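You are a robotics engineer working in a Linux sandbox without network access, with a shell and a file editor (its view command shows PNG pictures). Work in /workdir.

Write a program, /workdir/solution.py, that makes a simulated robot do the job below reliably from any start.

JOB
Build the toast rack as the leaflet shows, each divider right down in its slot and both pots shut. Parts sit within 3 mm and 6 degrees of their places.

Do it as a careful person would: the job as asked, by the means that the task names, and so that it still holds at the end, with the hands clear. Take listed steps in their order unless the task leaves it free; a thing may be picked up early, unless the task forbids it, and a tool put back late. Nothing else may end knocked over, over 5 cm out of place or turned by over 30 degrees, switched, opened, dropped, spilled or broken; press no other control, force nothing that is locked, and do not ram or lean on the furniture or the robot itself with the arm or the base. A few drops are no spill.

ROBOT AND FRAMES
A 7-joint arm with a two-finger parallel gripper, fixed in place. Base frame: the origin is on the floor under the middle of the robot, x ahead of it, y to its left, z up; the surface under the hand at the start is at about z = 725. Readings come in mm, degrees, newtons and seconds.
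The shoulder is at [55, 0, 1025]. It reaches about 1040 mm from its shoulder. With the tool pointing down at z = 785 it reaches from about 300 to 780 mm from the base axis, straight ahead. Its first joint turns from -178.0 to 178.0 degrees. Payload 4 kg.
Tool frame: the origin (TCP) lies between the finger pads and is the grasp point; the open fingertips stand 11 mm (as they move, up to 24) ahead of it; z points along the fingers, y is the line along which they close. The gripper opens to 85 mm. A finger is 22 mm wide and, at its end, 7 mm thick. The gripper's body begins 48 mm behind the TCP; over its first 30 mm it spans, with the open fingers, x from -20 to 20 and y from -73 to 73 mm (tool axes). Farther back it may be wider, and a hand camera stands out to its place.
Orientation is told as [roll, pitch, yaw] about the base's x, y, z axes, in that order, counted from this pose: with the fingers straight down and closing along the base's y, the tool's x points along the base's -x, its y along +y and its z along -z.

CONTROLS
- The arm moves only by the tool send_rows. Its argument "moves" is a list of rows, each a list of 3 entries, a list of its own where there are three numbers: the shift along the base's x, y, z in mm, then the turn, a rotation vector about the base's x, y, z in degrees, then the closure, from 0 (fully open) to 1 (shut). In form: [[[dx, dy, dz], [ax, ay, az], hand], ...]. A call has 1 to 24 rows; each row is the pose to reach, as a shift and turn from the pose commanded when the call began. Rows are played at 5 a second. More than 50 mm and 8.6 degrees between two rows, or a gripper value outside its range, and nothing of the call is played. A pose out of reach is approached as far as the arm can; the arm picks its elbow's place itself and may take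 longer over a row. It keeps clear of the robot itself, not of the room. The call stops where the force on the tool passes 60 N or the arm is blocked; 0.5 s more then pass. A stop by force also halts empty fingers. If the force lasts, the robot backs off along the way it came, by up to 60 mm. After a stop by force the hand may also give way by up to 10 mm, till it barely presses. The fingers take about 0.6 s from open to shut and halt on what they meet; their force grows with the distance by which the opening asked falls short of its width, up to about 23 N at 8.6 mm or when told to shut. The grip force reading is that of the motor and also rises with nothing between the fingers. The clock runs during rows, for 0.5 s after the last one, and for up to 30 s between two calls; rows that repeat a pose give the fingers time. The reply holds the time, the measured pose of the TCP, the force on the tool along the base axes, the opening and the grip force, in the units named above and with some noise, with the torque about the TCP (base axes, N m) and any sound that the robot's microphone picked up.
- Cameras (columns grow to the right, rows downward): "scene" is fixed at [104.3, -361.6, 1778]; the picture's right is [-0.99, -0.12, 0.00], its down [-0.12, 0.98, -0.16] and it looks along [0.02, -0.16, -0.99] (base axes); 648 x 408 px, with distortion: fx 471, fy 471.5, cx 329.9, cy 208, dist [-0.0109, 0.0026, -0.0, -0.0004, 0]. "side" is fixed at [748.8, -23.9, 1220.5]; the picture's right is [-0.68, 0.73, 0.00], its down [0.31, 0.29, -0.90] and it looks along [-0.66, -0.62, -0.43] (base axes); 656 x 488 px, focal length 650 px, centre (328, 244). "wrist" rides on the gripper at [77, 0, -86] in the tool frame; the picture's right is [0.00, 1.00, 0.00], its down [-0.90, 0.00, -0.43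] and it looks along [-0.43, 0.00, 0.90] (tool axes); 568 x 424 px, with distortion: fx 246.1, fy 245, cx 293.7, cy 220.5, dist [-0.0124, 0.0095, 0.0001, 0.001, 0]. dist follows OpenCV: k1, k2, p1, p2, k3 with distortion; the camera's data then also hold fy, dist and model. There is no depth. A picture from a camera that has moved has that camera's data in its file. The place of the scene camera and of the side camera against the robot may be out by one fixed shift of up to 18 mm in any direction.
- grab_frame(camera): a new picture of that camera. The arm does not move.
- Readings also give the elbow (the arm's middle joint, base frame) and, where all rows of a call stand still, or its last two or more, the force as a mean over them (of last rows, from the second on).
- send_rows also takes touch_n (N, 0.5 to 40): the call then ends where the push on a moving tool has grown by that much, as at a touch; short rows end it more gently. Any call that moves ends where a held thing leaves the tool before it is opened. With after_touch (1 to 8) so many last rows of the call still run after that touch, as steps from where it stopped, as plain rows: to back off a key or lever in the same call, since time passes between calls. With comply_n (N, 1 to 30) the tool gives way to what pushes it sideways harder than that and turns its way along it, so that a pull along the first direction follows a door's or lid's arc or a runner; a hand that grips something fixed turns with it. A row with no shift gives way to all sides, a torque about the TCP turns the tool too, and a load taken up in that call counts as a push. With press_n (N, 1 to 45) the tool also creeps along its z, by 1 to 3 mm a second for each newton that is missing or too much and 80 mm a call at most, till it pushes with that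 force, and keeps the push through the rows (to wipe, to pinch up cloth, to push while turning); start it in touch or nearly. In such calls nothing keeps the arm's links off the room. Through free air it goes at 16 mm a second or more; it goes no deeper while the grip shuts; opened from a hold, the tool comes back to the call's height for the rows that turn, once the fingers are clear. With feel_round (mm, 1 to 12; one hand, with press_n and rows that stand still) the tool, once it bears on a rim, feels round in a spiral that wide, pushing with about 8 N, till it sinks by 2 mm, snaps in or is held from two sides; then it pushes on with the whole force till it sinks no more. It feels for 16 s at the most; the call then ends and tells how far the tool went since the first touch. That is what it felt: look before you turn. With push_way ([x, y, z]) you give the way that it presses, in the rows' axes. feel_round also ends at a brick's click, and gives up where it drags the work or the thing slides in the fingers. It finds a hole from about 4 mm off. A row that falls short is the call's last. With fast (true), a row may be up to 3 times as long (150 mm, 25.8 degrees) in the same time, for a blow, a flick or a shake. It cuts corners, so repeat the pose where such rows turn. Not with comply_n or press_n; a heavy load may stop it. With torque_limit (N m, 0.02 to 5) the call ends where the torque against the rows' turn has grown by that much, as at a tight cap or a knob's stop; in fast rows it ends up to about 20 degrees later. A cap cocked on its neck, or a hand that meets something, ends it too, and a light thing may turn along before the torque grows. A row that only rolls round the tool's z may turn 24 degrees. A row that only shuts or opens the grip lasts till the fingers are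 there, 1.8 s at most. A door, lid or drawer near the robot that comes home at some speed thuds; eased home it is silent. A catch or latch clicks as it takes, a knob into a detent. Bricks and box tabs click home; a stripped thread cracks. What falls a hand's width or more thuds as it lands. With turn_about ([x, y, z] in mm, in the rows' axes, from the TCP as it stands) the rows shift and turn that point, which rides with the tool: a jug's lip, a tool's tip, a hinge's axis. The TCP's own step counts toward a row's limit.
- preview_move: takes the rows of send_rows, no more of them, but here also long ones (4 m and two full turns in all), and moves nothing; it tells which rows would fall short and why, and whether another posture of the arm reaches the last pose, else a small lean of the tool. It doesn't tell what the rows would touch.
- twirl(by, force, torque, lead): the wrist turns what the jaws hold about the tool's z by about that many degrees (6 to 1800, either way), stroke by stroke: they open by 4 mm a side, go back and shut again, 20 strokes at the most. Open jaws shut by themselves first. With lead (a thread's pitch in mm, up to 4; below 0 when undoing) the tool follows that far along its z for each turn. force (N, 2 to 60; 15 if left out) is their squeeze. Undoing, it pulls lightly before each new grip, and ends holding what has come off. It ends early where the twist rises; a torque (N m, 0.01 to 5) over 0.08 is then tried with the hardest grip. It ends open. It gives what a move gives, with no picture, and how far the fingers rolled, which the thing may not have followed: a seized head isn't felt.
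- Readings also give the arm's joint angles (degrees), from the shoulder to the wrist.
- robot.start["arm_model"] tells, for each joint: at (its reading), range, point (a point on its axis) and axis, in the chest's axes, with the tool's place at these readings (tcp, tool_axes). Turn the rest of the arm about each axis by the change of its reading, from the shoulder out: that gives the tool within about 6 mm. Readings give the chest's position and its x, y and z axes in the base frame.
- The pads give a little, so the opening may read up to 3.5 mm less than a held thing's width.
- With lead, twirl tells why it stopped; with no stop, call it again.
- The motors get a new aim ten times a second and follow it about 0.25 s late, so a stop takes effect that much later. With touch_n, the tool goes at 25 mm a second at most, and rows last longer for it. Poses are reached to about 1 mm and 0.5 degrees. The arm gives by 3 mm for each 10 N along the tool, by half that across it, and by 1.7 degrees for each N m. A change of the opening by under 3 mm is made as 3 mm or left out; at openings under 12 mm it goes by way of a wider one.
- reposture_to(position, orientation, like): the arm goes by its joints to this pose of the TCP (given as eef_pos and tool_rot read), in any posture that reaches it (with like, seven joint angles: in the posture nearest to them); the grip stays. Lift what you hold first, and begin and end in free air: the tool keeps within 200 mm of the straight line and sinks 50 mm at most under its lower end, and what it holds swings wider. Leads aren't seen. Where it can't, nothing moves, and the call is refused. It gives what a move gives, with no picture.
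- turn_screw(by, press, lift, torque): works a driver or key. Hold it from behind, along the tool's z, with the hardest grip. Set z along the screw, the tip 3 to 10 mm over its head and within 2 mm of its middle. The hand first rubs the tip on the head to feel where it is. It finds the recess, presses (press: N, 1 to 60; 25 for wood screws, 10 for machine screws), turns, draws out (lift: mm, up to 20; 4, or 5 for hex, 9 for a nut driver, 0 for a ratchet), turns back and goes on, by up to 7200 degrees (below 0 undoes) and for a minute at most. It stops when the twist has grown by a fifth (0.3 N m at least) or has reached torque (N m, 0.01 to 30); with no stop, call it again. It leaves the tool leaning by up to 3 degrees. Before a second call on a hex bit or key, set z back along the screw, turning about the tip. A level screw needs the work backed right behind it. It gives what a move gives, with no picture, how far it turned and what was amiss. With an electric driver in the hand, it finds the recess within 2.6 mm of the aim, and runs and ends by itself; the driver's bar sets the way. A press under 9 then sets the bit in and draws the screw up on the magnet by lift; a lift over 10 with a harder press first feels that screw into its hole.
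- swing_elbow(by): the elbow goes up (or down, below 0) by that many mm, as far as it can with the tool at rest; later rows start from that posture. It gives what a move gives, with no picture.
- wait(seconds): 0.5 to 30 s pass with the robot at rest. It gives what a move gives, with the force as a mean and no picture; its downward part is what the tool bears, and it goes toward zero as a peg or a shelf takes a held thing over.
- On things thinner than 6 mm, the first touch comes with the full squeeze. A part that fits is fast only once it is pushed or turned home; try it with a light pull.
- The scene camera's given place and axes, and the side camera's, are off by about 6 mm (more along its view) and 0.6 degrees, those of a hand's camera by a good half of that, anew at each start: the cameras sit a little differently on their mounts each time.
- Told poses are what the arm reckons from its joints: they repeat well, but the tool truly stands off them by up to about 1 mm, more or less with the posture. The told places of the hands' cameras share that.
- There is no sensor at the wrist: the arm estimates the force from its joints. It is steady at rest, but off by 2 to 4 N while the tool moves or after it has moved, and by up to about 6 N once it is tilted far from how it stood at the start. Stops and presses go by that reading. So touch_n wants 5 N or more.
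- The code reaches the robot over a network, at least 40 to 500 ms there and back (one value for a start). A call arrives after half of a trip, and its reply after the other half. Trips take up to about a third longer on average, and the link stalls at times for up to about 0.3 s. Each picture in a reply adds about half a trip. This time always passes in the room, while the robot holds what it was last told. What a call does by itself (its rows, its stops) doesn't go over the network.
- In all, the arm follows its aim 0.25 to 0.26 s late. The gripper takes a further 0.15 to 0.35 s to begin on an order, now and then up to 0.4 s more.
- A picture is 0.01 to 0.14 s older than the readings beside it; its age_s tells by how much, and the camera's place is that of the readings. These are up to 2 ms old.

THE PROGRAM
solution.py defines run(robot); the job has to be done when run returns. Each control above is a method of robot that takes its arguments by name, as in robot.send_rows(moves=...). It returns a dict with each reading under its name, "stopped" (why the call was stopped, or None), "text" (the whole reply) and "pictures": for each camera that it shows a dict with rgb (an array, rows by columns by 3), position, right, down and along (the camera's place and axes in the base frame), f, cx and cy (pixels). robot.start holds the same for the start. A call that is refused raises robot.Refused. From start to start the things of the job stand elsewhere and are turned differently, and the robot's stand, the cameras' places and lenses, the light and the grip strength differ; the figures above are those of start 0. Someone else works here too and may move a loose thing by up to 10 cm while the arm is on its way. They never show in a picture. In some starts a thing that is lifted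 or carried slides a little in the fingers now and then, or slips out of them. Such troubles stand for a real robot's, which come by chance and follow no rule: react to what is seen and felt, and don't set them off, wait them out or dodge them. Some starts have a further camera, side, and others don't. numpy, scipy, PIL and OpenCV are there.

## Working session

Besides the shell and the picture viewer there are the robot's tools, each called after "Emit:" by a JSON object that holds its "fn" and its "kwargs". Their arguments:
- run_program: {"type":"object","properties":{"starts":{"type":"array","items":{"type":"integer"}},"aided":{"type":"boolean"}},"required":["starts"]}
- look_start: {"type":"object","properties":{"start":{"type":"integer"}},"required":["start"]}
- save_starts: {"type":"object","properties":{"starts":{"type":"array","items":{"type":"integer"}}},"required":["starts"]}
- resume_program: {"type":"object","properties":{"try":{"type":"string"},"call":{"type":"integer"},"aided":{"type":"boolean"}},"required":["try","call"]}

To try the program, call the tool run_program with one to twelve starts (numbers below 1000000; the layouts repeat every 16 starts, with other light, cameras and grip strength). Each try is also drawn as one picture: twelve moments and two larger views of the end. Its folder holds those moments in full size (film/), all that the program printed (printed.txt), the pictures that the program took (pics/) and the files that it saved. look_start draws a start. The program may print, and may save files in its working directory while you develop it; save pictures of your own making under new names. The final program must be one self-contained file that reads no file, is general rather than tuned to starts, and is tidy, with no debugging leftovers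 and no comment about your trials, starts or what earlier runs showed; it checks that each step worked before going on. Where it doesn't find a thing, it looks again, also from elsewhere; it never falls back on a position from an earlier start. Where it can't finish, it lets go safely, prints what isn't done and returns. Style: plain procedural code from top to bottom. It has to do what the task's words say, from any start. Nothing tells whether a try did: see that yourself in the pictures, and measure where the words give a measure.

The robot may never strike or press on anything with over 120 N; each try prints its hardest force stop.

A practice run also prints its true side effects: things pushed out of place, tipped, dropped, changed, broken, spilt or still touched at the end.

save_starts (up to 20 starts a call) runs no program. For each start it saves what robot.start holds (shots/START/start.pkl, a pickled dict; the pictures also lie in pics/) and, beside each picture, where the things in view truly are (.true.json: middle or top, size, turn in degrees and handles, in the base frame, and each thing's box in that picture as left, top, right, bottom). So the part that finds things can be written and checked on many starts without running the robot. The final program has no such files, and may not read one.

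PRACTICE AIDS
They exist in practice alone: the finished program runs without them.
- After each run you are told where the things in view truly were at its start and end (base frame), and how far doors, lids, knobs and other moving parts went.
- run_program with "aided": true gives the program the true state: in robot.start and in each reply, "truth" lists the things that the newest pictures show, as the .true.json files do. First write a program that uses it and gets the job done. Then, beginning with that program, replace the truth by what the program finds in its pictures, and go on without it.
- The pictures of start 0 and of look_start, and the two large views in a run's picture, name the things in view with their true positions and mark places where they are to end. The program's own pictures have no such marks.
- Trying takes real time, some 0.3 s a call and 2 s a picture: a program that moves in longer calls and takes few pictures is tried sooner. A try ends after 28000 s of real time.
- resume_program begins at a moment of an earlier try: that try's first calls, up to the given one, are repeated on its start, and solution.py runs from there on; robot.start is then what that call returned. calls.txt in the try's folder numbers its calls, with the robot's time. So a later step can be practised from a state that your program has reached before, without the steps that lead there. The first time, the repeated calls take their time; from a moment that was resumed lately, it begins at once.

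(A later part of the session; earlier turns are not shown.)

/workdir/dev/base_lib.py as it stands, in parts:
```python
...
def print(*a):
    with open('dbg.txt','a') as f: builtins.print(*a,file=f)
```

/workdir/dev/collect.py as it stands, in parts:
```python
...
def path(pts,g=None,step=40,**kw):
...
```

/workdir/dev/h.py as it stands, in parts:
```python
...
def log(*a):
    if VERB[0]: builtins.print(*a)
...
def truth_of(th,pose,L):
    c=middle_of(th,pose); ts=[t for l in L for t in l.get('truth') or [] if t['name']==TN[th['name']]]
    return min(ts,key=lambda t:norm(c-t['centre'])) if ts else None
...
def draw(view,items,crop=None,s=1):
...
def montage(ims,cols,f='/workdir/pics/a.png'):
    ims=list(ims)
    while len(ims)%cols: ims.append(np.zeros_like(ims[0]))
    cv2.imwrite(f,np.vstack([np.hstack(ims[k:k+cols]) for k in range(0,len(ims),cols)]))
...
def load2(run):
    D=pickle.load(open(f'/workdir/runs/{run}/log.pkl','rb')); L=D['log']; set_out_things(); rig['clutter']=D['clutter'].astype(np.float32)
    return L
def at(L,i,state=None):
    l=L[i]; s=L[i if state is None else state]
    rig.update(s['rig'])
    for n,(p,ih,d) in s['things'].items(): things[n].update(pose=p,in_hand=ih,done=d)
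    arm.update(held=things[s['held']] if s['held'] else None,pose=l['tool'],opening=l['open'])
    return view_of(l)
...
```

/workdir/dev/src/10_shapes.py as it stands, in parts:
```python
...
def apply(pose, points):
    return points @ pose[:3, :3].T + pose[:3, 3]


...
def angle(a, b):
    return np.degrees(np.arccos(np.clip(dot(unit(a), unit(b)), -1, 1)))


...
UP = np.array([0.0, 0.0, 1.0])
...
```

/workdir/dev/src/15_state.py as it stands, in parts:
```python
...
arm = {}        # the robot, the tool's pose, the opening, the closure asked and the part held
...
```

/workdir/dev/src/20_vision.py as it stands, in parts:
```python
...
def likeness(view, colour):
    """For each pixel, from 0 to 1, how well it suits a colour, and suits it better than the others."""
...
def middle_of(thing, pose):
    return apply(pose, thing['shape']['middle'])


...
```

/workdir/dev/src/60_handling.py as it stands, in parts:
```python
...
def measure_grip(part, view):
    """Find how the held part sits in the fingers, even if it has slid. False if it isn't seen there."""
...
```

```bash
cd /workdir; cat dev/src/30_motion.py dev/src/40_looking.py dev/src/50_planning.py
```

```text
# ---------------------------------------------------------------- moving

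def bearing_of(point):
    return np.degrees(np.arctan2(point[1] - SHOULDER[1], point[0] - SHOULDER[0]))


def attitude(pose):
    """The tool's lean about x and y, and its twist from the arm's bearing. The last joint is
    near the middle of its range at a twist of 180."""
    lean = swing(UP, -pose[:3, 2])
    plumb = turn(*-lean) @ pose @ FINGERS_DOWN
    twist = np.degrees(np.arctan2(plumb[1, 0], plumb[0, 0])) - bearing_of(pose[:3, 3])
    return np.array([lean[0], lean[1], twist % 360])


def posed(point, lean_x, lean_y, twist):
    return shift(*point) @ turn(lean_x, lean_y, 0) @ turn(0, 0, twist + bearing_of(point)) @ FINGERS_DOWN


def wrist_of(pose):
    return pose[:3, 3] - WRIST_TO_TCP * pose[:3, 2] - SHOULDER


def in_reach(pose):
    """Whether the arm, with its elbow up, gets its wrist there and can bend it that far."""
    wrist = wrist_of(pose)
    span = norm(wrist)
    if span > 718 or np.hypot(*wrist[:2]) < 230:
        return False
    along = (span ** 2 + UPPER_ARM ** 2 - FOREARM ** 2) / (2 * span ** 2) * wrist
    elbow = along + np.sqrt(UPPER_ARM ** 2 - along @ along) * unit(UP - wrist[2] * wrist / span ** 2)
    return (wrist - elbow) @ pose[:3, 2] > FOREARM * np.cos(np.radians(110))


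def take_reading(reply):
    axes = np.eye(4)
    axes[:3, :3] = Rotation.from_euler('xyz', reply['tool_rot'], degrees=True).as_matrix()
    arm.update(pose=shift(*reply['eef_pos']) @ axes @ FINGERS_DOWN, opening=reply['opening'])
    return reply


def rows_to(poses):
    """Rows for the arm; turns go on beyond half a circle rather than jump to the other side."""
    rows, last = [], np.zeros(3)
    for pose in poses:
        short = turn_between(arm['pose'], pose)
        last = min(short, short - 360 * unit(short), key=lambda way: norm(way - last))
        rows.append([(pose[:3, 3] - arm['pose'][:3, 3]).tolist(), last.tolist(), arm['closure']])
    return rows


def follow(poses, step=35, **options):
    """Go through the poses on straight lines. False if the arm was stopped or fell short."""
    rows = [arm['pose']]
    for pose in poses:
        start = rows[-1]
        way, twist = pose[:3, 3] - start[:3, 3], turn_between(start, pose)
        count = int(max(norm(way) / step, norm(twist) / 7.5)) + 1
        for share in np.arange(1, count + 1) / count:
            rows.append(turn(*twist * share) @ start)
            rows[-1][:3, 3] = start[:3, 3] + way * share
    for first in range(1, len(rows), 23):
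        some = rows[first:first + 23]
        reply = take_reading(arm['robot'].send_rows(moves=rows_to(some + some[-1:]), **options))
        missed = norm(arm['pose'][:3, 3] - some[-1][:3, 3]) > 5 or norm(turn_between(arm['pose'], some[-1])) > 3
        if reply['stopped'] or missed:
            log('   halt', reply['t'], str(reply['stopped'])[:60], np.array(reply['eef_pos']) - some[-1][:3, 3], reply['contact_force'], reply['joint angles'] if not reply['stopped'] else '')  #DBG
            return False
    return True


def feel_to(pose, step=4):
    """Go to a pose slowly. False if a touch ended the move."""
    return follow([pose], step, touch_n=7)


def set_opening(opening):
    arm['closure'] = float(np.clip(1 - opening / FULL_OPENING, 0, 1))
    take_reading(arm['robot'].send_rows(moves=rows_to([arm['pose']] * 3)))


def route(start, end):
    """Poses that go straight up from the start, across above all that is in the way, and down to the end."""
    points = [hand_points(FULL_OPENING)[0], hand_points(round(arm['opening']))[0]]
    if arm['held']:
        points.append(apply(arm['held']['in_hand'], arm['held']['shape']['edges'][:, 0]))
    points, heights = np.concatenate(points), np.maximum(obstacles(21), rig['table'] + POT_HEIGHT + 8)
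    first, last = (np.r_[pose[:3, 3], attitude(pose)] for pose in (start, end))
    count = int(max(norm((last - first)[:3]) / 25, norm((last - first)[3:]) / 6.5)) + 2
    poses = [posed(between[:3], *between[3:]) for between in np.linspace(first, last, count)]
    levels = np.array([pose[2, 3] + max(0, -clearance(apply(pose, points), heights, 15)) for pose in poses])
    levels = ndimage.maximum_filter1d(levels, 3)
    levels = np.minimum(np.maximum.accumulate(levels), np.maximum.accumulate(levels[::-1])[::-1])
    for pose, level in zip(poses, levels):
        pose[2, 3] = level
        wrist = wrist_of(pose)
        pose[:2, 3] -= wrist[:2] * max(0, 1 - np.sqrt(max(722 ** 2 - wrist[2] ** 2, 1)) / np.hypot(*wrist[:2]))
    return poses[:1] + poses + poses[-1:] + [end]


def passable(end):
    """Ask the arm whether it can follow the route to a pose."""
    way = route(arm['pose'], end)
    way = [way[round(k)] for k in np.linspace(0, len(way) - 3, min(len(way) // 2, 20))] + [end]
    try:
        reply = arm['robot'].preview_move(moves=rows_to(way))
    except arm['robot'].Refused:
        return False
    if 'every row is in reach' not in reply['text']: log('   preview', attitude(arm['pose']), attitude(end), reply['text'][:200].replace('\n', ' '))  #DBG
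    return 'every row is in reach' in reply['text']


def travel(end):
    """Take the hand to a pose over everything in the way; the last way down is under the touch guard."""
    poses = route(arm['pose'], end)
    if poses[-2][2, 3] - end[2, 3] < 5:
        return follow(poses)
    return follow(poses[:-1]) and follow([end], 20, touch_n=10)


def unwind():
    """Lift the hand and bring the arm back to its plain posture over the work area."""
    high = raised(arm['pose'], max(0, SHOULDER[2] - 30 - arm['pose'][2, 3]))
    follow([raised(arm['pose'], min(60, high[2, 3] - arm['pose'][2, 3])), route(high, high)[0]])
    bearing = bearing_of(rig['middle'])
    home = posed(SHOULDER + apply(turn(0, 0, bearing), np.array([450, 0, 0])), 0, 0, 180)
    orientation = Rotation.from_matrix((home @ FINGERS_DOWN)[:3, :3]).as_euler('xyz', degrees=True)
    try:
        take_reading(arm['robot'].reposture_to(position=home[:3, 3].tolist(), orientation=orientation.tolist(),
                                               like=[float(bearing), 20, 0, 90, 0, 70, 0]))
    except arm['robot'].Refused:
        travel(home)
    log('   unwound', arm['pose'][:3, 3])  #DBG
# ---------------------------------------------------------------- looking

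def look():
    take_reading(arm['robot'].wait(seconds=0.5))
    reply = arm['robot'].grab_frame(camera='wrist')
    record(reply)  #DBG
    return make_view(reply['pictures']['wrist'], arm['pose'], arm['opening'])


def look_from(poses):
    views = []
    for pose in poses:
        if not travel(pose) and not arm['held']:
            unwind()
            travel(pose)
        views.append(look())
    return views


def wide_views(offset=0):
    """Six views of the whole work area from high up."""
    return look_from([shift(*SHOULDER) @ turn(0, 0, bearing_of(rig['middle']) + offset + side) @ shift(radius, 0, 25)
                      @ turn(0, -lean, 0) @ turn(0, 0, 180) @ FINGERS_DOWN
                      for radius, lean, side in ((420, 20, -32), (420, 20, 0), (420, 20, 32),
                                                 (560, 33, 30), (560, 33, 0), (560, 33, -30))])


def close_views(point, distance, twists=(80, 180, 280)):
    """Views of a point from several sides, with the TCP some distance from it."""
    heights, poses = obstacles(21), []
    for twist in sorted(twists, reverse=bool(attitude(arm['pose'])[2] > 180)):
        for lean in range(0, 60, 4):
            pose = (shift(*point) @ turn(0, 0, bearing_of(point)) @ turn(0, -lean, 0) @ turn(0, 0, twist)
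                    @ FINGERS_DOWN @ shift(0, 0, -distance))
            pose = raised(pose, max(0, -clearance(apply(pose, hand_points(FULL_OPENING)[0]), heights, 20)))
            if in_reach(pose):
                poses.append(pose)
                break
    return look_from(poses)


def move_to(thing, pose):
    """Note a thing's new pose; what sits in it goes along."""
    for part in lying(PARTS):
        stop = part['goal'] if part['done'] else seat_of(part, part['pose'])
        if stop and stop['support'] == thing['name']:
            move_to(part, pose @ inv(thing['pose']) @ part['pose'])
    thing['pose'] = pose


def confirm(thing, views, slack, least=SEEN):
    """Check that a thing is still about where it was, and refine its pose."""
    pose = fit(thing, thing['pose'], views, slack, reaches=(6, 4, 3, 2, 1.5))
    share = support(thing, pose, views)[0]
    log('   confirm', thing['name'], (inv(thing['pose']) @ pose)[:3, 3], turn_between(thing['pose'], pose), round(share, 2), check(thing, pose))  #DBG
    if share >= least:
        move_to(thing, pose)
    return share >= least


def find_furniture():
    """Find the boards and the base, and with them the camera's true mount. Returns the views, or None."""
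    base, pink, purple = (things[name] for name in FURNITURE)
    for offset in (0, -20, 20):
        views = wide_views(offset)
        pink['pose'], purple['pose'] = find_flat(pink, views, 500), find_flat(purple, views, 500)
        if pink['pose'] is None or purple['pose'] is None:
            continue
        balance_colours(pink, views)
        calibrate(pink, views)
        rig['middle'] = (pink['pose'][:3, 3] + purple['pose'][:3, 3]) / 2
        base['pose'] = find_flat(base, views, 220)
        if base['pose'] is not None:
            views += close_views(base['pose'][:3, 3], 220, (60, 180, 300))
            balance_colours(base, views)
            calibrate(base, views)
            for board in (pink, purple):
                board['pose'] = fit(board, raised(board['pose'], rig['table'] - board['pose'][2, 3]), views, FLAT)
            return views
    return None


def find_loose(part, views, least=FAINT):
    """Poses in which a part may lie, the likeliest first."""
    finds = [] if part['round'] else [in_slots(part, views)]
    if not finds or finds[0][1] < SEEN + 0.05:
        finds = anywhere(part, views) + finds
    return [pose for pose, share in finds if share > least]


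def survey(offset=0):
    """Look over the work area again and bring every pose up to date. Returns the views."""
    views = wide_views(offset)
    for thing in known(FURNITURE):
        if not confirm(thing, views, FLAT):
            pose = find_flat(thing, views, 220 if thing['name'] == 'base' else 500)
            if pose is not None:
                move_to(thing, pose)
    for part in lying(PARTS):
        close = nearest_views(middle_of(part, part['pose']), views, 4)
        if close and not part['done'] and support(part, fit(part, part['pose'], close, STILL), close)[0] < FAINT:
            part['pose'] = (find_loose(part, views, SURE) + [part['pose']])[0]
            log('   moved?', part['name'], check(part, part['pose']))  #DBG
    return views


def inspect(part, pose):
    """Look at a likely place closely, from three sides. Returns the part's pose and share, and the views."""
    views = close_views(middle_of(part, pose), 75 + part['shape']['radius'])
    if not views:
        return pose, 0, views
    pose, share = settle(part, [pose, fit(part, pose, views, LOOSE, reaches=(14, 12, 10, 8))], views)
    log('   inspect', part['name'], middle_of(part, pose), pose[:3, 2], round(share, 2), check(part, pose))  #DBG
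    return pose, share, views


def locate(part):
    """Measure a part where it was last seen; if it isn't there, search for it, from ever more places."""
    views = []
    if part['pose'] is not None:
        part['pose'], share, views = inspect(part, part['pose'])
        if share >= SEEN + 0.1:
            return True
    for offset in (None, 0, -16, 16)[not views:]:
        part['pose'], finds = None, []
        for pose in find_loose(part, views, SEEN) if offset is None else find_loose(part, survey(offset)):
            finds.append(inspect(part, pose))
            if finds[-1][1] >= SURE:
                break
        pose, share, _ = max(finds, key=lambda find: find[1], default=(None, 0, None))
        if share >= (SEEN - 0.05 if offset else SEEN + 0.05):
            part['pose'] = pose
            return True
    return False
# ---------------------------------------------------------------- choosing grasps and places

EASY, REGRASP = 6.0, 8.0    # the cost below which no other way is sought, and that of setting a part down


def spins(part):
    return ROUND_SPINS if part['round'] else ROUND_SPINS[::12]


ROUND_SPINS = [turn(0, 0, a) for a in range(0, 360, 15)]


def hand_gap(tool, opening, heights):
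    points, room = hand_points(round(opening))
    return clearance(apply(tool, points), heights, room)


def hand_cost(tool, width, maps, watched, drop):
    """How awkward it is to have the hand there, on a part of some width, and to see a point from it.
    The hand may stay higher by up to the drop. Infinite where it can't be."""
    if tool[2, 2] > -0.45 or not in_reach(tool) or not in_reach(raised(tool, 90)):
        return np.inf
    short = max(0, -hand_gap(tool, width, maps['tight']))
    if short > drop or hand_gap(raised(tool, short), width + 10, maps['tight']) < -0.1:
        return np.inf
    lean_x, lean_y, twist = attitude(tool)
    sight = np.linspace(watched, (tool @ rig['mount'])[:3, 3], 40)[3:]
    return ((lean_x ** 2 + lean_y ** 2) / 900 + ((twist - 180) / 140) ** 8 + short / 3
            + 1.0 * (hand_gap(raised(tool, short), width + 10, maps['roomy']) < -0.1)
            + 1.5 * (clearance(sight, maps['tight']) < 0))


def holds(part, pose, in_hand, width, maps, depth=0, drop=0):
    """The cost of holding a part at a pose in a given way, for each spin that its symmetry allows."""
    watched, tool = pose[:3, 3] + UP * (depth + 5), inv(in_hand)
    return np.array([hand_cost(pose @ spin @ tool, width, maps, watched, drop) for spin in spins(part)])


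def leeway(stop):
    """From how high a part may be let go."""
    return stop['depth'] / 2 if stop['depth'] else 25


def free_spots(part, count):
    """The roomiest flat places on the boards, as board names and points in their frames."""
    heights, spots = obstacles(3, part), []
    points = lattice((0, -50), 80, [8], 10).reshape(-1, 3)
    for board in known(FURNITURE[1:]):
        flat = (heights < board['pose'][2, 3] + 9) & (heights > board['pose'][2, 3] + 7)
        room = height_at(cv2.distanceTransform(flat.astype(np.uint8), cv2.DIST_L2, 3), apply(board['pose'], points))
        spots.append((room.max(), board['name'], points[room.argmax()]))
    return [spot[1:] for spot in sorted(spots, key=lambda spot: -spot[0])[:count]]


def spare_stations(part):
    """Where a part can be set down to be taken anew: flat spots, and the holders' free slots."""
    stops, form = [], part['shape']
    for board, point in free_spots(part, 2):
        for tilt, settled in part['rests']:
            for heading in range(0, 360, 30 if tilt else 360):
                seats = [turn(0, 0, heading) @ turn(0, a, 0) @ shift(*-form['middle']) for a in (tilt, settled)]
                seats = [shift(*point - UP * apply(seat, form['faces'])[..., 2].min()) @ seat for seat in seats]
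                stops.append(station(board, seats[0], 0, inv(seats[0]) @ seats[1]))
    if not part['round']:
        heights = obstacles(9, part)
        stops += [stop for stop in holder_stations()
                  if height_at(heights, place_of(stop)[:3, 3]) < rig['table'] + HOLDER_TOP + 2]
    return stops


def ways_on(part, stops, maps):
    """What it costs to get a part to its goal, the first of the stations: from each station,
    and from being held by each grasp."""
    def table(poses, depths, drops):
        return np.array([[holds(part, pose, grasp['in_hand'], grasp['width'], maps, depth, drop).min()
                          for grasp in part['grasps']] for pose, depth, drop in zip(poses, depths, drops)])

    depths = [stop['depth'] for stop in stops]
    put = table([place_of(stop) for stop in stops], depths, [min(leeway(stop), 5) for stop in stops])
    take = table([place_of(stop) @ stop['topple'] for stop in stops[1:]], depths[1:], np.zeros(len(stops)))
    from_station = np.r_[0, np.full(len(stops) - 1, np.inf)]
    for _ in range(4):
        from_grasp = (put + from_station[:, None]).min(0) + [grasp['cost'] for grasp in part['grasps']]
        from_station[1:] = [REGRASP + (costs + from_grasp).min() for costs in take]
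    return from_station, from_grasp


def maps_without(part):
    return dict(tight=obstacles(3, part), roomy=obstacles(7, part))


def choose_grasp(part):
    """The best grasp that leads on to the goal, with the spin of the part and the opening for it."""
    maps, with_part = maps_without(part), obstacles(3)
    depth = max(0, -clearance(part['pose'][None, :3, 3], maps['tight']))
    for spare in (False, True):
        from_grasp = ways_on(part, [part['goal']] + (spare_stations(part) if spare else []), maps)[1]
        options = []
        for grasp, onward in zip(part['grasps'], from_grasp):
            costs = onward + holds(part, part['pose'], grasp['in_hand'], grasp['width'], maps, depth)
            for cost, spin in zip(costs, spins(part)):
                tool = part['pose'] @ spin @ inv(grasp['in_hand'])
                plays = [play for play in (20, 14, 10) if cost < np.inf and hand_gap(tool, grasp['width'] + play, with_part) > -0.1]
                if plays:
                    options.append((cost + (20 - plays[0]) / 10, grasp, spin, grasp['width'] + plays[0], tool))
        options.sort(key=lambda option: option[0])
        log('   grasps', part['name'], spare, len(options), np.array([o[0] for o in options[:4]]))  #DBG
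        for cost, grasp, spin, opening, tool in options[:12]:
            if (spare or cost < EASY) and passable(tool):
                log('   grasp', round(cost, 1), [g is grasp for g in part['grasps']].index(True), attitude(tool), opening)  #DBG
                return grasp, spin, opening
    return None


def choose_place(part):
    """The best station for the held part, as it sits in the fingers now, and its spin there."""
    maps = maps_without(part)
    for spare in (False, True):
        stops = [part['goal']] + (spare_stations(part) if spare else [])
        from_station = ways_on(part, stops, maps)[0] if spare else [0]
        options = [(cost + min(onward, 100) + stop.get('misses', 0), stop, spin)
                   for stop, onward in zip(stops, from_station) for cost, spin in zip(
                       holds(part, place_of(stop), part['in_hand'], arm['opening'], maps, stop['depth'], leeway(stop)),
                       spins(part)) if cost < np.inf]
        options.sort(key=lambda option: option[0])
        for cost, stop, spin in options[:12]:
            if (spare or cost < EASY) and passable(place_of(stop) @ spin @ inv(part['in_hand'])):
                log('   place', round(cost, 1), stop['support'], stop['seat'][:3, 3], stop['seat'][:3, 2], attitude(place_of(stop) @ spin @ inv(part['in_hand'])))  #DBG
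                return stop, spin
    return None
```

```bash
cd /workdir; cat dev/src/60_handling.py dev/src/70_run.py dev/devtail.py dev/h.py dev/v.py; python dev/sm.py 013
```

```text
# ---------------------------------------------------------------- picking and placing

def still_there(part, view):
    """Check a part, and the furniture that it sits in, in a view from just above it."""
    stop = seat_of(part, part['pose'])
    if stop and stop['support'] in FURNITURE and confirm(things[stop['support']], [view], STANDING):
        return confirm(part, [view], SEATED)
    return confirm(part, [view], STILL, SEEN - 0.05)


def pick(part):
    """Take a part from where it lies. False if it has moved, or the fingers miss it."""
    choice = choose_grasp(part)
    if choice is None:
        unwind()
        return False
    grasp, spin, opening = choice
    set_opening(opening)
    tool = part['pose'] @ spin @ inv(grasp['in_hand'])
    crest = apply(part['pose'], part['shape']['edges'][:, 0])[:, 2].max()
    hover = np.clip(crest + 8 - apply(tool, hand_points(round(opening))[0])[:, 2].min(), 25, 45)
    if not travel(raised(tool, hover)) or not still_there(part, look()):
        follow([raised(arm['pose'], 30)])
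        return False
    tool = part['pose'] @ spin @ inv(grasp['in_hand'])
    follow([raised(tool, hover - 4)])
    feel_to(tool)
    if norm(arm['pose'][:3, 3] - tool[:3, 3]) < 3:
        before = arm['pose']
        set_opening(0)
        log('   gripped', arm['opening'], grasp['width'], (inv(tool) @ before)[:3, 3])  #DBG
        if abs(arm['opening'] - grasp['width']) < 4:
            part['in_hand'] = part['as_taken'] = shift(*(inv(before) @ tool)[:3, 3] * [1, 0, 1]) @ grasp['in_hand']
            part['done'], arm['held'] = False, part
            follow([raised(arm['pose'], SLOT_DEPTH + 5)], 6)
            return True
        set_opening(opening)
    grasp['cost'] += 2
    follow([raised(tool, hover + 20)], 15)
    return False


def measure_grip(part, view):
    """Find how the held part sits in the fingers, even if it has slid. False if it isn't seen there."""
    tool, frame = view['tool'], view['tool'] @ shift(0, 0, 3)
    pose = fit(part, tool @ part['as_taken'], [view], (0.5, 0.3, 0.5, 0.7, 2, 0.7), frame, (3, 2, 1.5))
    share, score = support(part, pose, [view])
    slides = [(0, 0, 0)]
    if share < SURE + 0.1:
        slides += [(x, z, 0) for x in (-8, 0, 8) for z in range(-21, 22, 7)] + [(0, 0, a) for a in either_way(10, 22, 38, 55, 75)]
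    guesses = [tool @ shift(x, 0, z) @ turn(0, a, 0) @ part['as_taken'] for x, z, a in slides]
    slid, slid_share = best_fit(part, guesses, [view], (4, 0.5, 4, 2, 10, 2), frame=frame)
    log('   grip', round(share, 2), round(slid_share, 2), round(score), round(support(part, slid, [view])[1]), (inv(tool) @ pose @ inv(part['as_taken']))[:3, 3], turn_between(part['as_taken'], inv(tool) @ pose), '|', (inv(tool) @ slid @ inv(part['as_taken']))[:3, 3], turn_between(part['as_taken'], inv(tool) @ slid), check(part, pose), check(part, slid))  #DBG
    if slid_share > FAINT and support(part, slid, [view])[1] > score + 0.12 * abs(score) + 3:
        pose, share, part['as_taken'] = slid, slid_share, inv(tool) @ slid
    if share > FAINT:
        part['in_hand'] = inv(tool) @ pose
    return share > FAINT


def line_up(part, stop, spin, miss):
    """Bring the held part just over a station, measuring both on the way down. Returns the
    tool's pose for setting it in, or None if the part or the station isn't as expected."""
    def wanted():
        return place_of(stop) @ shift(*miss, 0) @ spin @ inv(part['in_hand'])

    maps, holder = maps_without(part), things[stop['support']]
    if not travel(raised(wanted(), stop['depth'] + 30)) and arm['opening'] > 3:
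        follow([raised(arm['pose'], 20)])
    for attempt in range(5):
        view = look()
        if arm['opening'] < 3 or not measure_grip(part, view):
            return None
        ground = holder if holder['name'] in FURNITURE else things['base']
        if stop['depth'] and not confirm(ground, [view], STANDING, FAINT + 0.05):
            survey()
            return None
        if ground is not holder and not attempt:
            confirm(holder, [view], (0.5, 0.5, 0.2, 0.3, 0.3, 0.1))
        tool = wanted()
        short = max(0, -hand_gap(tool, arm['opening'], maps['tight']))
        if short > leeway(stop) or norm(turn_between(arm['pose'], tool)) > 20 or norm((tool - arm['pose'])[:2, 3]) > 30:
            return None
        if not stop['depth'] or attempt and norm((tool - arm['pose'])[:2, 3]) < 0.7 and norm(turn_between(arm['pose'], tool)) < 1.2:
            break
        follow([raised(tool, max(arm['pose'][2, 3] - tool[2, 3], stop['depth'] + 5))], 10)
        feel_to(raised(tool, stop['depth'] + 5))
    return raised(tool, short)


def let_go(part, pose):
    """Open the fingers a little and lift the hand clear. The part is taken to lie at the pose."""
    set_opening(arm['opening'] + 11)
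    part['pose'], arm['held'] = pose, None
    follow([raised(arm['pose'], 45)], 15)


def abandon(part):
    """Lower whatever is in the fingers onto a free spot, and let go."""
    if arm['opening'] > 3:
        board, point = free_spots(part, 1)[0]
        spot = apply(things[board]['pose'], point)
        if travel(posed(spot + UP * 130, 0, 0, 180)):
            feel_to(posed(spot + UP * (fingertip(arm['opening']) + 3), 0, 0, 180))
    if arm['opening'] > 3 or part is None:
        let_go(part, None)
    part['pose'], arm['held'] = None, None


MISSES = [(0, 0), (0, 0), (1.5, 0), (-1.5, 0), (0, 1.3), (0, -1.3), (3, 0), (-3, 0)]


def put_down(part):
    """Set the held part into its place or, if this grip won't do, on a spare station."""
    misses = 0
    for _ in range(len(MISSES) + 3):
        choice = choose_place(part) if arm['opening'] > 3 else None
        if choice is None:
            break
        stop, spin = choice
        tool = line_up(part, stop, spin, MISSES[misses % len(MISSES)])
        if tool is None:
            if arm['opening'] > 3 and not measure_grip(part, look()):
                break
            continue
        follow([raised(tool, arm['pose'][2, 3] - tool[2, 3])], 10)
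        feel_to(raised(tool, -1.5), 2)
        above = arm['pose'][2, 3] - tool[2, 3]
        log('   lowered', round(above, 1), (arm['pose'] - tool)[:2, 3], arm['opening'])  #DBG
        if arm['opening'] > 3 and above < (stop['depth'] / 2 if stop['depth'] else 15):
            return let_go(part, place_of(stop) @ stop['topple'])
        misses += 1
        follow([raised(arm['pose'], 10)], 5)
    log('   abandon', part['name'], arm['opening'])  #DBG
    abandon(part)


def in_place(part):
    """Whether the measured pose is that of the part's place."""
    return part['pose'] is not None and seat_of(part, part['pose']) is part['goal']


def sits_home(part):
    """Check, just after letting go, that no other pose suits the picture much better than its place."""
    views = [look()]
    seated, free = (fit(part, part['pose'], views, slack, reaches=(5, 4, 3, 2, 1.5)) for slack in (SEATED, LOOSE))
    (share, score), (_, free_score) = support(part, seated, views), support(part, free, views)
    log('   home', round(share, 2), round(score), round(free_score), check(part, seated), check(part, free))  #DBG
    part['pose'] = seated
    return share > SEEN + 0.05 and score > 0.7 * free_score


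def install(part):
    """Get one part into its place, from wherever it is or gets to."""
    measured = part['pose'] is not None and not in_place(part) and bool(seat_of(part, part['pose']))
    for _ in range(9):
        log('--', part['name'], measured)  #DBG
        if not measured and not locate(part):
            break
        if not in_place(part) and pick(part):
            put_down(part)
            measured = in_place(part) and sits_home(part)
        else:
            measured = in_place(part)
        if measured:
            part['done'] = True
            break
# ---------------------------------------------------------------- the job from start to end

def start_up(robot):
    """Take the camera's told mount, and the middle of the work area from where the scene camera aims."""
    arm.update(robot=robot, closure=0.0, held=None)
    take_reading(robot.start)
    wrist, scene = robot.start['pictures']['wrist'], robot.start['pictures']['scene']
    camera = shift(*wrist['position'])
    camera[:3, :3] = Rotation.from_matrix(np.column_stack([wrist['right'], wrist['down'], wrist['along']])).as_matrix()
    eye, along = np.array(scene['position']), np.array(scene['along'])
    rig.update(mount=inv(arm['pose']) @ camera, cast=np.array([0.04, 0.05]), table=TABLE,
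               middle=eye + along * (TABLE - eye[2]) / along[2], clutter=np.zeros((MAP_SIZE, MAP_SIZE), np.float32))
    set_out_things()


def find_parts(views):
    """Find all parts, and give each of two like dividers the slot on its side."""
    for name in PARTS:
        things[name]['pose'] = (find_loose(things[name], views) + [None])[0]
        log('found', name, check(things[name], things[name]['pose']))  #DBG
    for left, right in zip(PARTS[1:7:2], PARTS[2:7:2]):
        pair = known([left, right])
        for part, pose in zip(pair, sorted([part['pose'] for part in pair],
                                           key=lambda pose: (inv(things['base']['pose']) @ pose)[0, 3])):
            part['pose'] = pose
    rig['clutter'] = map_clutter(views)


def check_rack():
    """Look at the rack from three sides and strike off the parts that don't sit in their places."""
    base = things['base']
    views = close_views(base['pose'][:3, 3] + UP * 50, 170, (60, 180, 300))
    confirm(base, views, FLAT)
    for part in known(PARTS):
        if part['done']:
            part['done'] = (confirm(part, views, STILL, FAINT)
                            and alike(part, part['pose'], place_of(part['goal']), 3, 6))


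def run(robot):
    start_up(robot)
    views = find_furniture()
    if views is None:
        print('Not done: the base and the two boards were not found.')
        return
    find_parts(views)
    for _ in range(3):
        for part in (things[name] for name in PARTS):
            under = things[part['goal']['support']]
            if not part['done'] and (under['done'] or under['name'] in FURNITURE):
                install(part)
        check_rack()
        undone = [name for name in PARTS if not things[name]['done']]
        if not undone:
            break
    travel(posed(SHOULDER + apply(turn(0, 0, bearing_of(rig['middle'])), np.array([450, 0, 0])), 0, 0, 180))
    print('Not done: ' + ', '.join(undone) + '.' if undone else 'The toast rack is built.')


# ================================================================ dev only
import builtins, pickle, time, traceback
np.set_printoptions(suppress=True, linewidth=250, precision=1)
LOG = []
TN = {'base': 'toast rack base', 'pink board': 'pink prep board', 'purple board': 'purple prep board', 'handle': 'brass ring handle', 'yellow pot': 'yellow butter pot', 'red pot': 'red jam pot', 'yellow lid': 'yellow pot lid', 'red lid': 'red pot lid'}
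for s_ in ('left', 'right'):
    TN[s_ + ' tall divider'] = 'tall walnut divider'; TN[s_ + ' medium divider'] = 'medium cherry divider'; TN[s_ + ' low divider'] = 'low maple divider'
def log(*a):
    with open('dbg.txt', 'a') as f: builtins.print(f'[{len(LOG) - 1}]', *a, file=f)
def record(reply):
    pic = dict(reply['pictures']['wrist']); pic['rgb'] = cv2.imencode('.png', pic['rgb'])[1]
    LOG.append(dict(pic=pic, tool=arm['pose'], open=arm['opening'], truth=reply.get('truth'), held=arm['held'] and arm['held']['name'],
                    rig={k: v for k, v in rig.items() if k != 'clutter'},
                    things={n: (t['pose'], t.get('in_hand'), t['done']) for n, t in things.items()}))
def check(th, pose):
    if pose is None: return 'NONE'
    c = middle_of(th, pose); ts = [t for l in LOG[-9 if len(LOG) < 10 else -1:] for t in l['truth'] or [] if t['name'] == TN[th['name']]]
    if not ts: return ''
    t = min(ts, key=lambda t: norm(c - t['centre']))
    return f"<{c - t['centre']} t{angle(pose[:3, 2], UP):.0f}:{t['tilt']}>"
_run = run
def run(robot):
    t0 = time.time(); c0 = time.process_time()
    try: _run(robot)
    except BaseException:
        log(traceback.format_exc()); raise
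    finally:
        log('real', round(time.time() - t0), 'cpu', round(time.process_time() - c0))
        pickle.dump(dict(log=LOG, clutter=rig['clutter'].astype(np.uint16), end={n: (t['pose'], t['done']) for n, t in things.items()}), open('log.pkl', 'wb'))
# offline harness
import glob,pickle,sys,time,builtins,numpy as np,cv2
import os
if os.path.exists("/workdir/pics/a.png"): os.remove("/workdir/pics/a.png")
np.set_printoptions(suppress=True,linewidth=200,precision=2)
VERB=[0]
def log(*a):
    if VERB[0]: builtins.print(*a)
def record(*a,**k): pass
for f in sorted(glob.glob('/workdir/dev/src/*.py')): exec(compile(open(f).read(),f,'exec'))
def tool_of(l):
    A=np.eye(4); A[:3,:3]=Rotation.from_euler('xyz',l['rot'],degrees=True).as_matrix(); return shift(*l['pos'])@A@FINGERS_DOWN
def load(run):
    L=[l for l in pickle.load(open(f'/workdir/runs/{run}/log.pkl','rb')) if l.get('cam','wrist')=='wrist']
    pc=L[0]['pic']; C=shift(*pc['position']); C[:3,:3]=Rotation.from_matrix(np.array([pc['right'],pc['down'],pc['along']]).T).as_matrix()
    rig.clear(); rig.update(mount=inv(tool_of(L[0]))@C,cast=np.array([0.04,0.05]),table=725.0,clutter=np.zeros((MAP_SIZE,MAP_SIZE),np.float32)); arm.update(held=None); set_out_things()
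    for l in L: l['view']=make_view(l['pic'],tool_of(l),l.get('open',85))
    return L
TN={'base':'toast rack base','pink board':'pink prep board','purple board':'purple prep board','handle':'brass ring handle','yellow pot':'yellow butter pot','red pot':'red jam pot','yellow lid':'yellow pot lid','red lid':'red pot lid'}
for s_ in ('left','right'):
    TN[s_+' tall divider']='tall walnut divider'; TN[s_+' medium divider']='medium cherry divider'; TN[s_+' low divider']='low maple divider'
def truth_of(th,pose,L):
    c=middle_of(th,pose); ts=[t for l in L for t in l.get('truth') or [] if t['name']==TN[th['name']]]
    return min(ts,key=lambda t:norm(c-t['centre'])) if ts else None
def err(th,pose,L):
    if pose is None: return 'NONE'
    t=truth_of(th,pose,L)
    if t is None: return 'notruth'
    y=np.degrees(np.arctan2(pose[1,0],pose[0,0]))-t['yaw']; m=360 if 'top' in th else 180
    return f"{norm(middle_of(th,pose)-t['centre']):.1f}"+(f"/y{(y+m/2)%m-m/2:.0f}" if not th.get('round') else '')+(f"/t{angle(pose[:3,2],UP):.0f}:{t['tilt']}" if 'top' not in th else '')
def draw(view,items,crop=None,s=1):
    im=cv2.resize(view['picture']['rgb'][:,:,::-1],None,fx=s,fy=s,interpolation=cv2.INTER_CUBIC).copy()
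    for th,pose in items:
        if pose is None: continue
        P,_,px,_,o=visible_edges(view,th,pose,blockers(view,th,pose))
        for p,k in zip(px,o): cv2.circle(im,tuple(np.round(((p+0.5)*s-0.5)*16).astype(int)),10 if s<3 else 16,(0,255,0) if k else (255,255,0),-1,cv2.LINE_AA,4)
    if crop is not None:
        c,r=crop; u=(project(view,np.array(c,float))+0.5)*s
        im=cv2.getRectSubPix(im,(r,r),(float(u[0]),float(u[1])))
    return im
def montage(ims,cols,f='/workdir/pics/a.png'):
    ims=list(ims)
    while len(ims)%cols: ims.append(np.zeros_like(ims[0]))
    cv2.imwrite(f,np.vstack([np.hstack(ims[k:k+cols]) for k in range(0,len(ims),cols)]))
R9=[f'009_start{s}' for s in (32,33,34,35,36,37,39,40,43,45,46,47)]
def load2(run):
    D=pickle.load(open(f'/workdir/runs/{run}/log.pkl','rb')); L=D['log']; set_out_things(); rig['clutter']=D['clutter'].astype(np.float32)
    return L
def at(L,i,state=None):
    l=L[i]; s=L[i if state is None else state]
    rig.update(s['rig'])
    for n,(p,ih,d) in s['things'].items(): things[n].update(pose=p,in_hand=ih,done=d)
    arm.update(held=things[s['held']] if s['held'] else None,pose=l['tool'],opening=l['open'])
    return view_of(l)
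def view_of(l):
    return make_view(dict(l['pic'],rgb=cv2.imdecode(l['pic']['rgb'],1)),l['tool'],l['open'])
from h import *
# v.py run i,j,k [scale] [size]: overlays with the state after each picture
L=load2(sys.argv[1]); ims=[]; s=float(sys.argv[3]) if len(sys.argv)>3 else 1; r=int(sys.argv[4]) if len(sys.argv)>4 else 0
for i in map(int,sys.argv[2].split(',')):
    v=at(L,i); n=L[min(i+1,len(L)-1)]; held=arm['held']
    if held and n['held']==held['name']: held['in_hand']=n['things'][held['name']][1]
    for k,(p,ih,d) in n['things'].items():
        if not held or k!=held['name']: things[k]['pose']=p
    items=[(t,pose_in(v,t)) for t in things.values() if pose_in(v,t) is not None]
    im=draw(v,items,(apply(v['tool'],np.array([0,0,40.])),r) if r else None,s); cv2.putText(im,str(i),(5,20),0,.7,(0,255,255),2); ims.append(im)
montage(ims,min(len(ims),max(1,1750//ims[0].shape[1])))
013_start0  |8:H L-0.2 |12:LTD L-0.4 |16:RTD L-0.8 |21:LMD i.18 i.62 L-1.7 |31:RMD s s SPARE s L-1.9 ;36 i.14 i.78 ;43 i.74 ;47 i.77 ;51 i.77 ;55 i.78 ;59 i.8 ;63 i.77 ;67 i.77 |71:LLD L-1.8 |75:RLD L-0.5 |79:YP i.81 L1.2 |86:RP i.76 s L2.5 |94:YL i.77 L1.0 |101:RL i.81 L1.7 |112:RMD i.77 ;116 i.79 ;120 i.78 ;124 i.78 ;128 i.79 ;132 i.81 ;136 i.77 ;140 i.81 ;144 i.81 ;151 i.76 ;155 i.81 ;159 i.81 ;163 i.78 ;167 i.78 ;171 i.78 ;175 i.76 ;179 i.79 ;183 i.77 real 1220 cpu 169
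013_start1  |8:H L0.1 |12:LTD L-0.1 |17:RTD s L-1.2 |21:LMD L-0.1 |25:RMD L0.0 |30:LLD L8.2 L0.1 |36:RLD s L8.8 L8.7 L0.7 |50:YP i.88 L0.8 |57:RP i.8 L0.7 |64:YL i.87 L1.5 |71:RL i.78 L1.5 real 673 cpu 70
013_start2  |8:H L-0.3 |12:LTD L-0.0 |16:RTD L-0.0 |20:LMD L0.2 |24:RMD s L-1.1 |31:LLD L0.4 |35:RLD L0.1 ;40 i.68 |43:YP i.81 L-0.1 |50:RP i.83 L-0.1 |57:YL i.79 L1.2 |64:RL i.79 L1.9 real 693 cpu 74
013_start4  |8:H L-0.1 |13:LTD L-0.5 |17:RTD L-0.3 |21:LMD L-1.5 |25:RMD i.38 i.68 L6.9 L-1.5 |37:LLD HALT(drop) ABANDON0.0 ;39 i.71 ;49 i.74 ;53 i.73 SPARE L1.2 ;58 i.75 ;62 i.72 ;66 i.75 L0.2 |73:RLD L-0.3 |79:YP i.86 L0.8 |87:RP i.81 L0.1 |94:YL i.84 L1.7 |101:RL i.74 L1.5 real 807 cpu 108
013_start5  |8:H L-0.1 |12:LTD L-0.1 |16:RTD L-0.6 |20:LMD s L-0.9 |25:RMD L-0.3 |29:LLD L0.1 ;33 i.79 |36:RLD L8.6 L8.9 L0.1 |45:YP i.81 L0.9 |52:RP i.74 L0.8 |59:YL i.74 L1.9 |69:RL i.67 L1.9 real 652 cpu 77
013_start11  |8:H L0.3 |12:LTD L0.1 |16:RTD s SPARE L-0.7 ;24 i.43 i.0 i.0 i.0 i.25 i.43 i.0 i.27 i.39 i.0 i.0 i.42 L-0.3 ;82 i.73 |85:LMD L-0.4 |89:RMD ;90 i.89 s L-0.0 |97:LLD L0.1 |101:RLD L-0.4 |105:YP i.89 L0.6 |112:RP i.86 L1.2 |120:YL i.81 L2.3 |127:RL i.74 L2.3 real 939 cpu 118
```

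```bash
cd /workdir; awk -F'[][]' '$2>=29 && $2<=52' runs/013_start0/dbg.txt | cut -c1-260; ls runs/013_start0 runs/013_start0/film
```

```text
[29]    grip 0.86 0.87 61 59 [-0.  0.  0.] [-0.  -0.6 -0. ] | [-0.1  0.1  0.1] [ 0.  -0.5 -0. ] <[0.3 1.  1.2] t1:0> <[0.3 1.1 1.1] t1:0>
[29]    confirm base [-0.  0. -0.] [ 0.  -0.   0.1] 0.85 <[-0.5  0.2  0.5] t0:0>
[30]    grip 0.87 0.86 61 57 [-0.1  0.1  0.1] [ 0.  -0.2  0. ] | [-0.4  0.1  0.3] [ 0.1 -0.1  0.1] <[-0.5  0.5  0.2] t0:0> <[-0.5  0.6 -0. ] t0:0>
[30]    confirm base [0.1 0.2 0. ] [ 0.  -0.   0.1] 0.86 <[-0.6  0.3  0.6] t0:0>
[30]    lowered -1.7 [ 0.1 -0.1] 57.1
[31]    home 0.9 63 53 <[0.3 0.3 0.7] t0:0> <[ 0.5  0.5 -0.3] t0:0>
[31] -- right medium divider True
[31]    grasps right medium divider False 19 [3.6 3.8 7.5 7.6]
[31]    grasp 3.6 28 [  1.6 -23.9 246.2] 77.4
[32]    confirm pink board [-0.3  0.1 -0.2] [-0.  0.  0.] 0.89 <[-0.4  0.1  0.3] t0:0>
[32]    confirm right medium divider [-0.3 -0.1 -0.1] [ 0.1 -0.1 -0. ] 0.84 <[-0.7  0.  -0. ] t0:0>
[32]    gripped 57.1 57.4 [-0.3  0.1  0.1]
[32]    place 0.6 base [50.  36.5  8.5] [0. 0. 1.] [-23.6   3.9 173.5]
[33]    grip 0.51 0.74 20 27 [-0.2  0.  -0.2] [ 0.   0.1 -0.1] | [ 1.   0.  -2.2] [  0.8 -18.4   0.2] <[-0.3  0.2  0.1] t0:0> <[1.6 9.  2.8] t19:0>
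[33]    confirm base [-0.5 -0.1 -0. ] [ 0.   0.  -0.1] 0.86 <[-0.6 -0.1  0.5] t0:0>
[34]    grip 0.71 0.76 26 38 [-0.1 -0.  -0. ] [0.  0.1 0. ] | [-10.8   0.   11. ] [-0.1  1.1 -0. ] <[1.6 9.  2.9] t18:0> <[  2.4  13.9 -11.6] t17:0>
[34]    place 12.0 purple board [48.  70.  11.5] [0. 0. 1.] [  0.5  41.3 118.1]
[35]    grip 0.61 0.79 17 40 [-0.1  0.   0. ] [-0.   0.5 -0.1] | [-9.6 -0.4 11.1] [0.8 0.3 0.9] <[  9.7   0.1 -15. ] t0:17> <[  9.7  -1.1 -29.6] t1:17>
[35]    confirm purple board [-0.   0.2 -0.1] [-0.   0.   0.1] 0.83 <[ 0.2 -0.6  0.5] t0:0>
[36]    grip 0.71 0.74 31 36 [ 0.1 -0.   0.1] [ 0.1 -0.1 -0.1] | [ 5.8 -0.1 -6.3] [-0.4 -0.3 -0.5] <[ 11.   -1.1 -29.8] t0:17> <[ 11.   -0.8 -21.3] t1:17>
[36]    confirm purple board [ 0.1  0.1 -0.1] [-0.   0.   0.1] 0.81 <[ 0.2 -0.6  0.3] t0:0>
[36]    lowered -1.9 [-0.3  0.3] 57.1
[36] -- right medium divider False
[39]    inspect right medium divider [-264.7 -606.3  762.2] [ 0.  -1.   0.1] 0.14 <[-20.7  -1.3  11.2] t85:90>
[39]    search right medium divider [-247.6 -608.5  771.1] [-244.1 -605.2  752. ] [ 1. -0.  0.] 0.7339555768507183
[42]    inspect right medium divider [-244.1 -605.5  751.6] [ 1. -0.  0.] 0.78 <[-0.1 -0.5  0.6] t89:90>
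[42]    grasps right medium divider False 6 [ 8.4  9.7 10.2 11.4]
[42]    grasps right medium divider True 10 [ 8.4  9.7 10.2 11.4]
[42]    grasp 8.4 47 [ -0.5  34.3 295. ] 72
[43]    confirm right medium divider [-0.1  0.3  0. ] [0. 0. 0.] 0.15 <[-0.1 -0.8  0.5] t89:90>
[43] -- right medium divider False
[46]    inspect right medium divider [-244.2 -605.4  751.8] [ 1. -0.  0.] 0.74 <[-0.2 -0.4  0.8] t89:90>
[46]    grasps right medium divider False 6 [ 8.4  9.7 10.2 11.4]
[46]    grasps right medium divider True 10 [ 8.4  9.7 10.2 11.4]
[46]    grasp 8.4 47 [ -1.2  34.1 294.6] 72
[47]    confirm right medium divider [-0.2  0.2 -0. ] [0.  0.  0.1] 0.14 <[-0.2 -0.6  0.6] t89:90>
[47] -- right medium divider False
[50]    inspect right medium divider [-244.2 -605.4  751.7] [ 1. -0.  0.] 0.77 <[-0.2 -0.4  0.7] t89:90>
[50]    grasps right medium divider False 6 [ 8.4  9.7 10.2 11.4]
[50]    grasps right medium divider True 10 [ 8.4  9.7 10.2 11.4]
[50]    grasp 8.4 47 [ -1.1  34.3 294.6] 72
[51]    confirm right medium divider [ 0.   0.1 -0. ] [ 0.1 -0.   0. ] 0.14 <[-0.2 -0.5  0.7] t89:90>
[51] -- right medium divider False
runs/013_start0:
calls.txt
dbg.txt
film
film.png
log.pkl
pics
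printed.txt
solution.py

runs/013_start0/film:
00_0s.png
01_35s.png
02_126s.png
03_184s.png
04_289s.png
05_402s.png
06_632s.png
07_876s.png
08_1084s.png
09_1272s.png
10_1578s.png
11_1781s.png
```

```bash
cd /workdir/dev; python v.py 013_start0 32,33,34,35,36,43 1
```

```text
(no output)
```

View /workdir/pics/a.png

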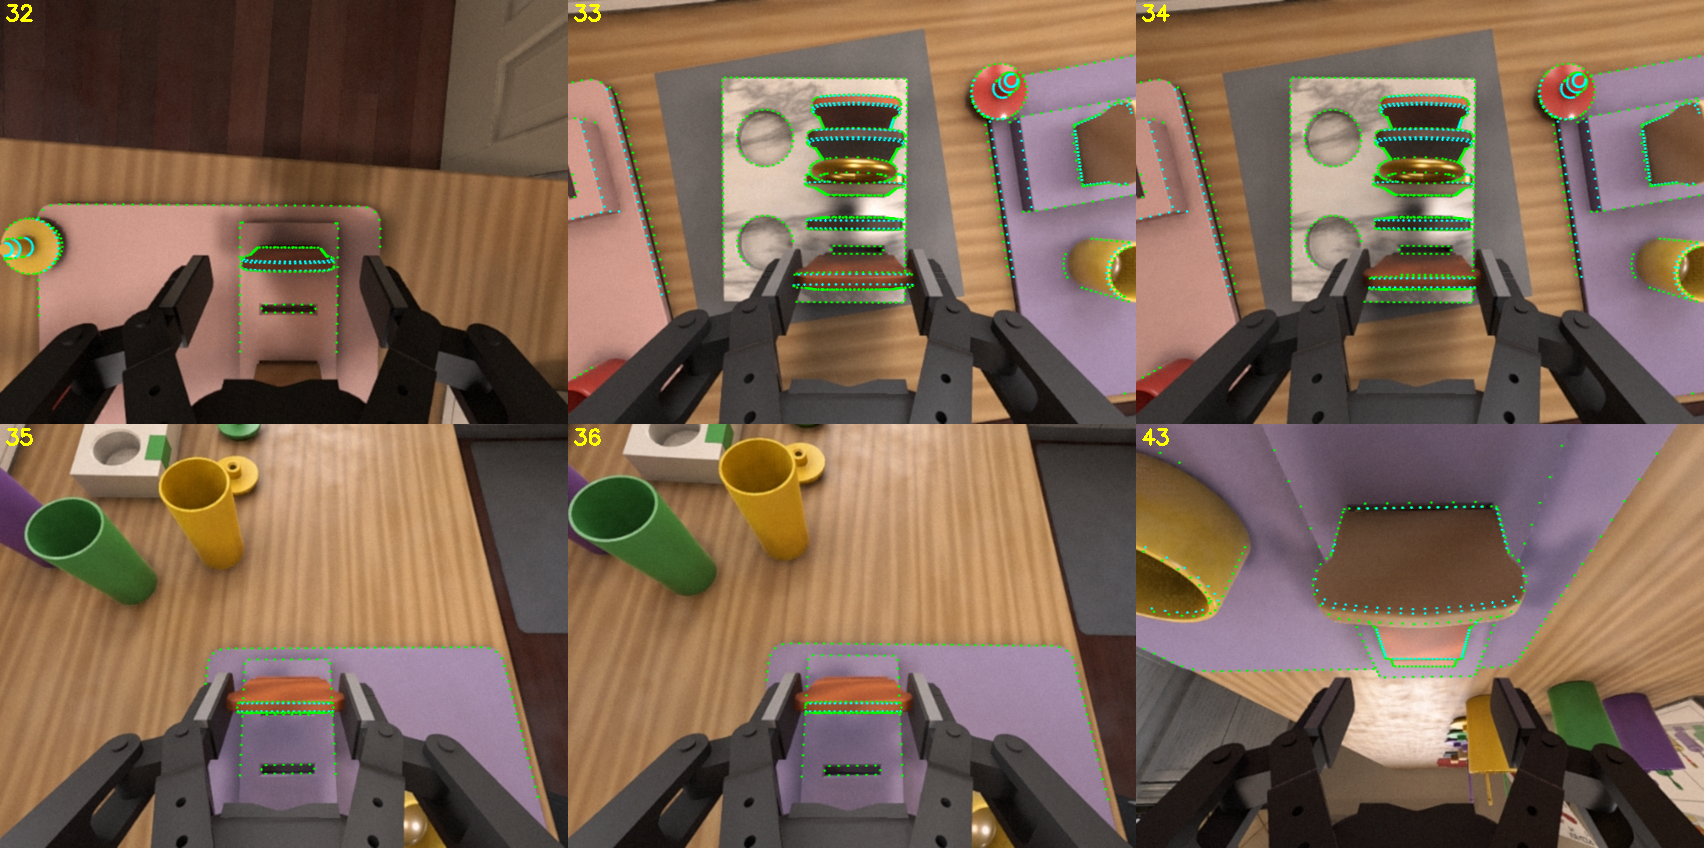

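```bash
cd /workdir/dev; cat > t8.py <<'E'
from h import *
# replay of in-hand measuring: t8.py RUNGLOB
import os
runs=[os.path.basename(d) for g in sys.argv[1].split(',') for d in sorted(glob.glob('/workdir/runs/'+g+'*')) if os.path.exists(d+'/log.pkl')]
def check(th,pose): return ''
E=[]
for run in runs:
    L=load2(run); prev=None; out=[]
    for i,l in enumerate(L):
        if not l['held'] or l['open']<3: prev=None; continue
        v=at(L,i); p=arm['held']
        if prev!=l['held']: p['as_taken']=p['in_hand']
        else: p['in_hand']=keep
        prev=l['held']; t0=time.time(); old=p['as_taken']
        ok=measure_grip(p,v); keep=p['in_hand']; pose=v['tool']@keep
        t=truth_of(p,pose,[l])
        if t is None: continue
        e=middle_of(p,pose)-t['centre']; dt=abs(angle(pose[:3,2],UP)-t['tilt'])
        E.append((norm(e[:2]),abs(e[2]),dt,time.time()-t0))
        if not ok or norm(e)>2.5 or dt>3 or old is not p['as_taken']: out.append(f"{i}:{p['name'].split()[-2 if ' ' in p['name'] else 0]}{'' if ok else ' LOST'}{' slid' if old is not p['as_taken'] else ''} {np.round(e,1)} {dt:.0f}")
    print(run,' | '.join(out))
E=np.array(E); print(len(E),'median',np.median(E,0),'90%',np.percentile(E,90,0),'max',E.max(0))
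E
python t8.py 011,013
cat > z1.py <<'E'
from h import *
L=load2('013_start0'); ims=[]
for i in (33,35):
    v=at(L,i,33); arm['pose']=v['tool']; p=arm['held']; c=(apply(v['tool'],np.array([0,0,20.])),560)
    ims.append(draw(v,[(p,v['tool']@p['in_hand'])],c,4))
    v2=dict(v,picture=dict(v['picture'],rgb=np.repeat((likeness(v,p['colour'])*255).astype(np.uint8)[...,None],3,2)))
    ims.append(draw(v2,[(p,v['tool']@p['in_hand'])],c,4))
montage(ims,2)
E
python z1.py
```

```text
Traceback (most recent call last):
  File "/workdir/dev/t8.py", line 15, in <module>
    ok=measure_grip(p,v); keep=p['in_hand']; pose=v['tool']@keep
  File "/workdir/dev/src/60_handling.py", line 53, in measure_grip
    log('   grip', round(share, 2), round(slid_share, 2), round(score), round(support(part, slid, [view])[1]), (inv(tool) @ pose @ inv(part['as_taken']))[:3, 3], turn_between(part['as_taken'], inv(tool) @ pose), '|', (inv(tool) @ slid @ inv(part['as_taken']))[:3, 3], turn_between(part['as_taken'], inv(tool) @ slid), check(part, pose), check(part, slid))  #DBG
                                                                                                                                                                                                                                                                                                                              ^^^^^
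NameError: name 'check' is not defined
```

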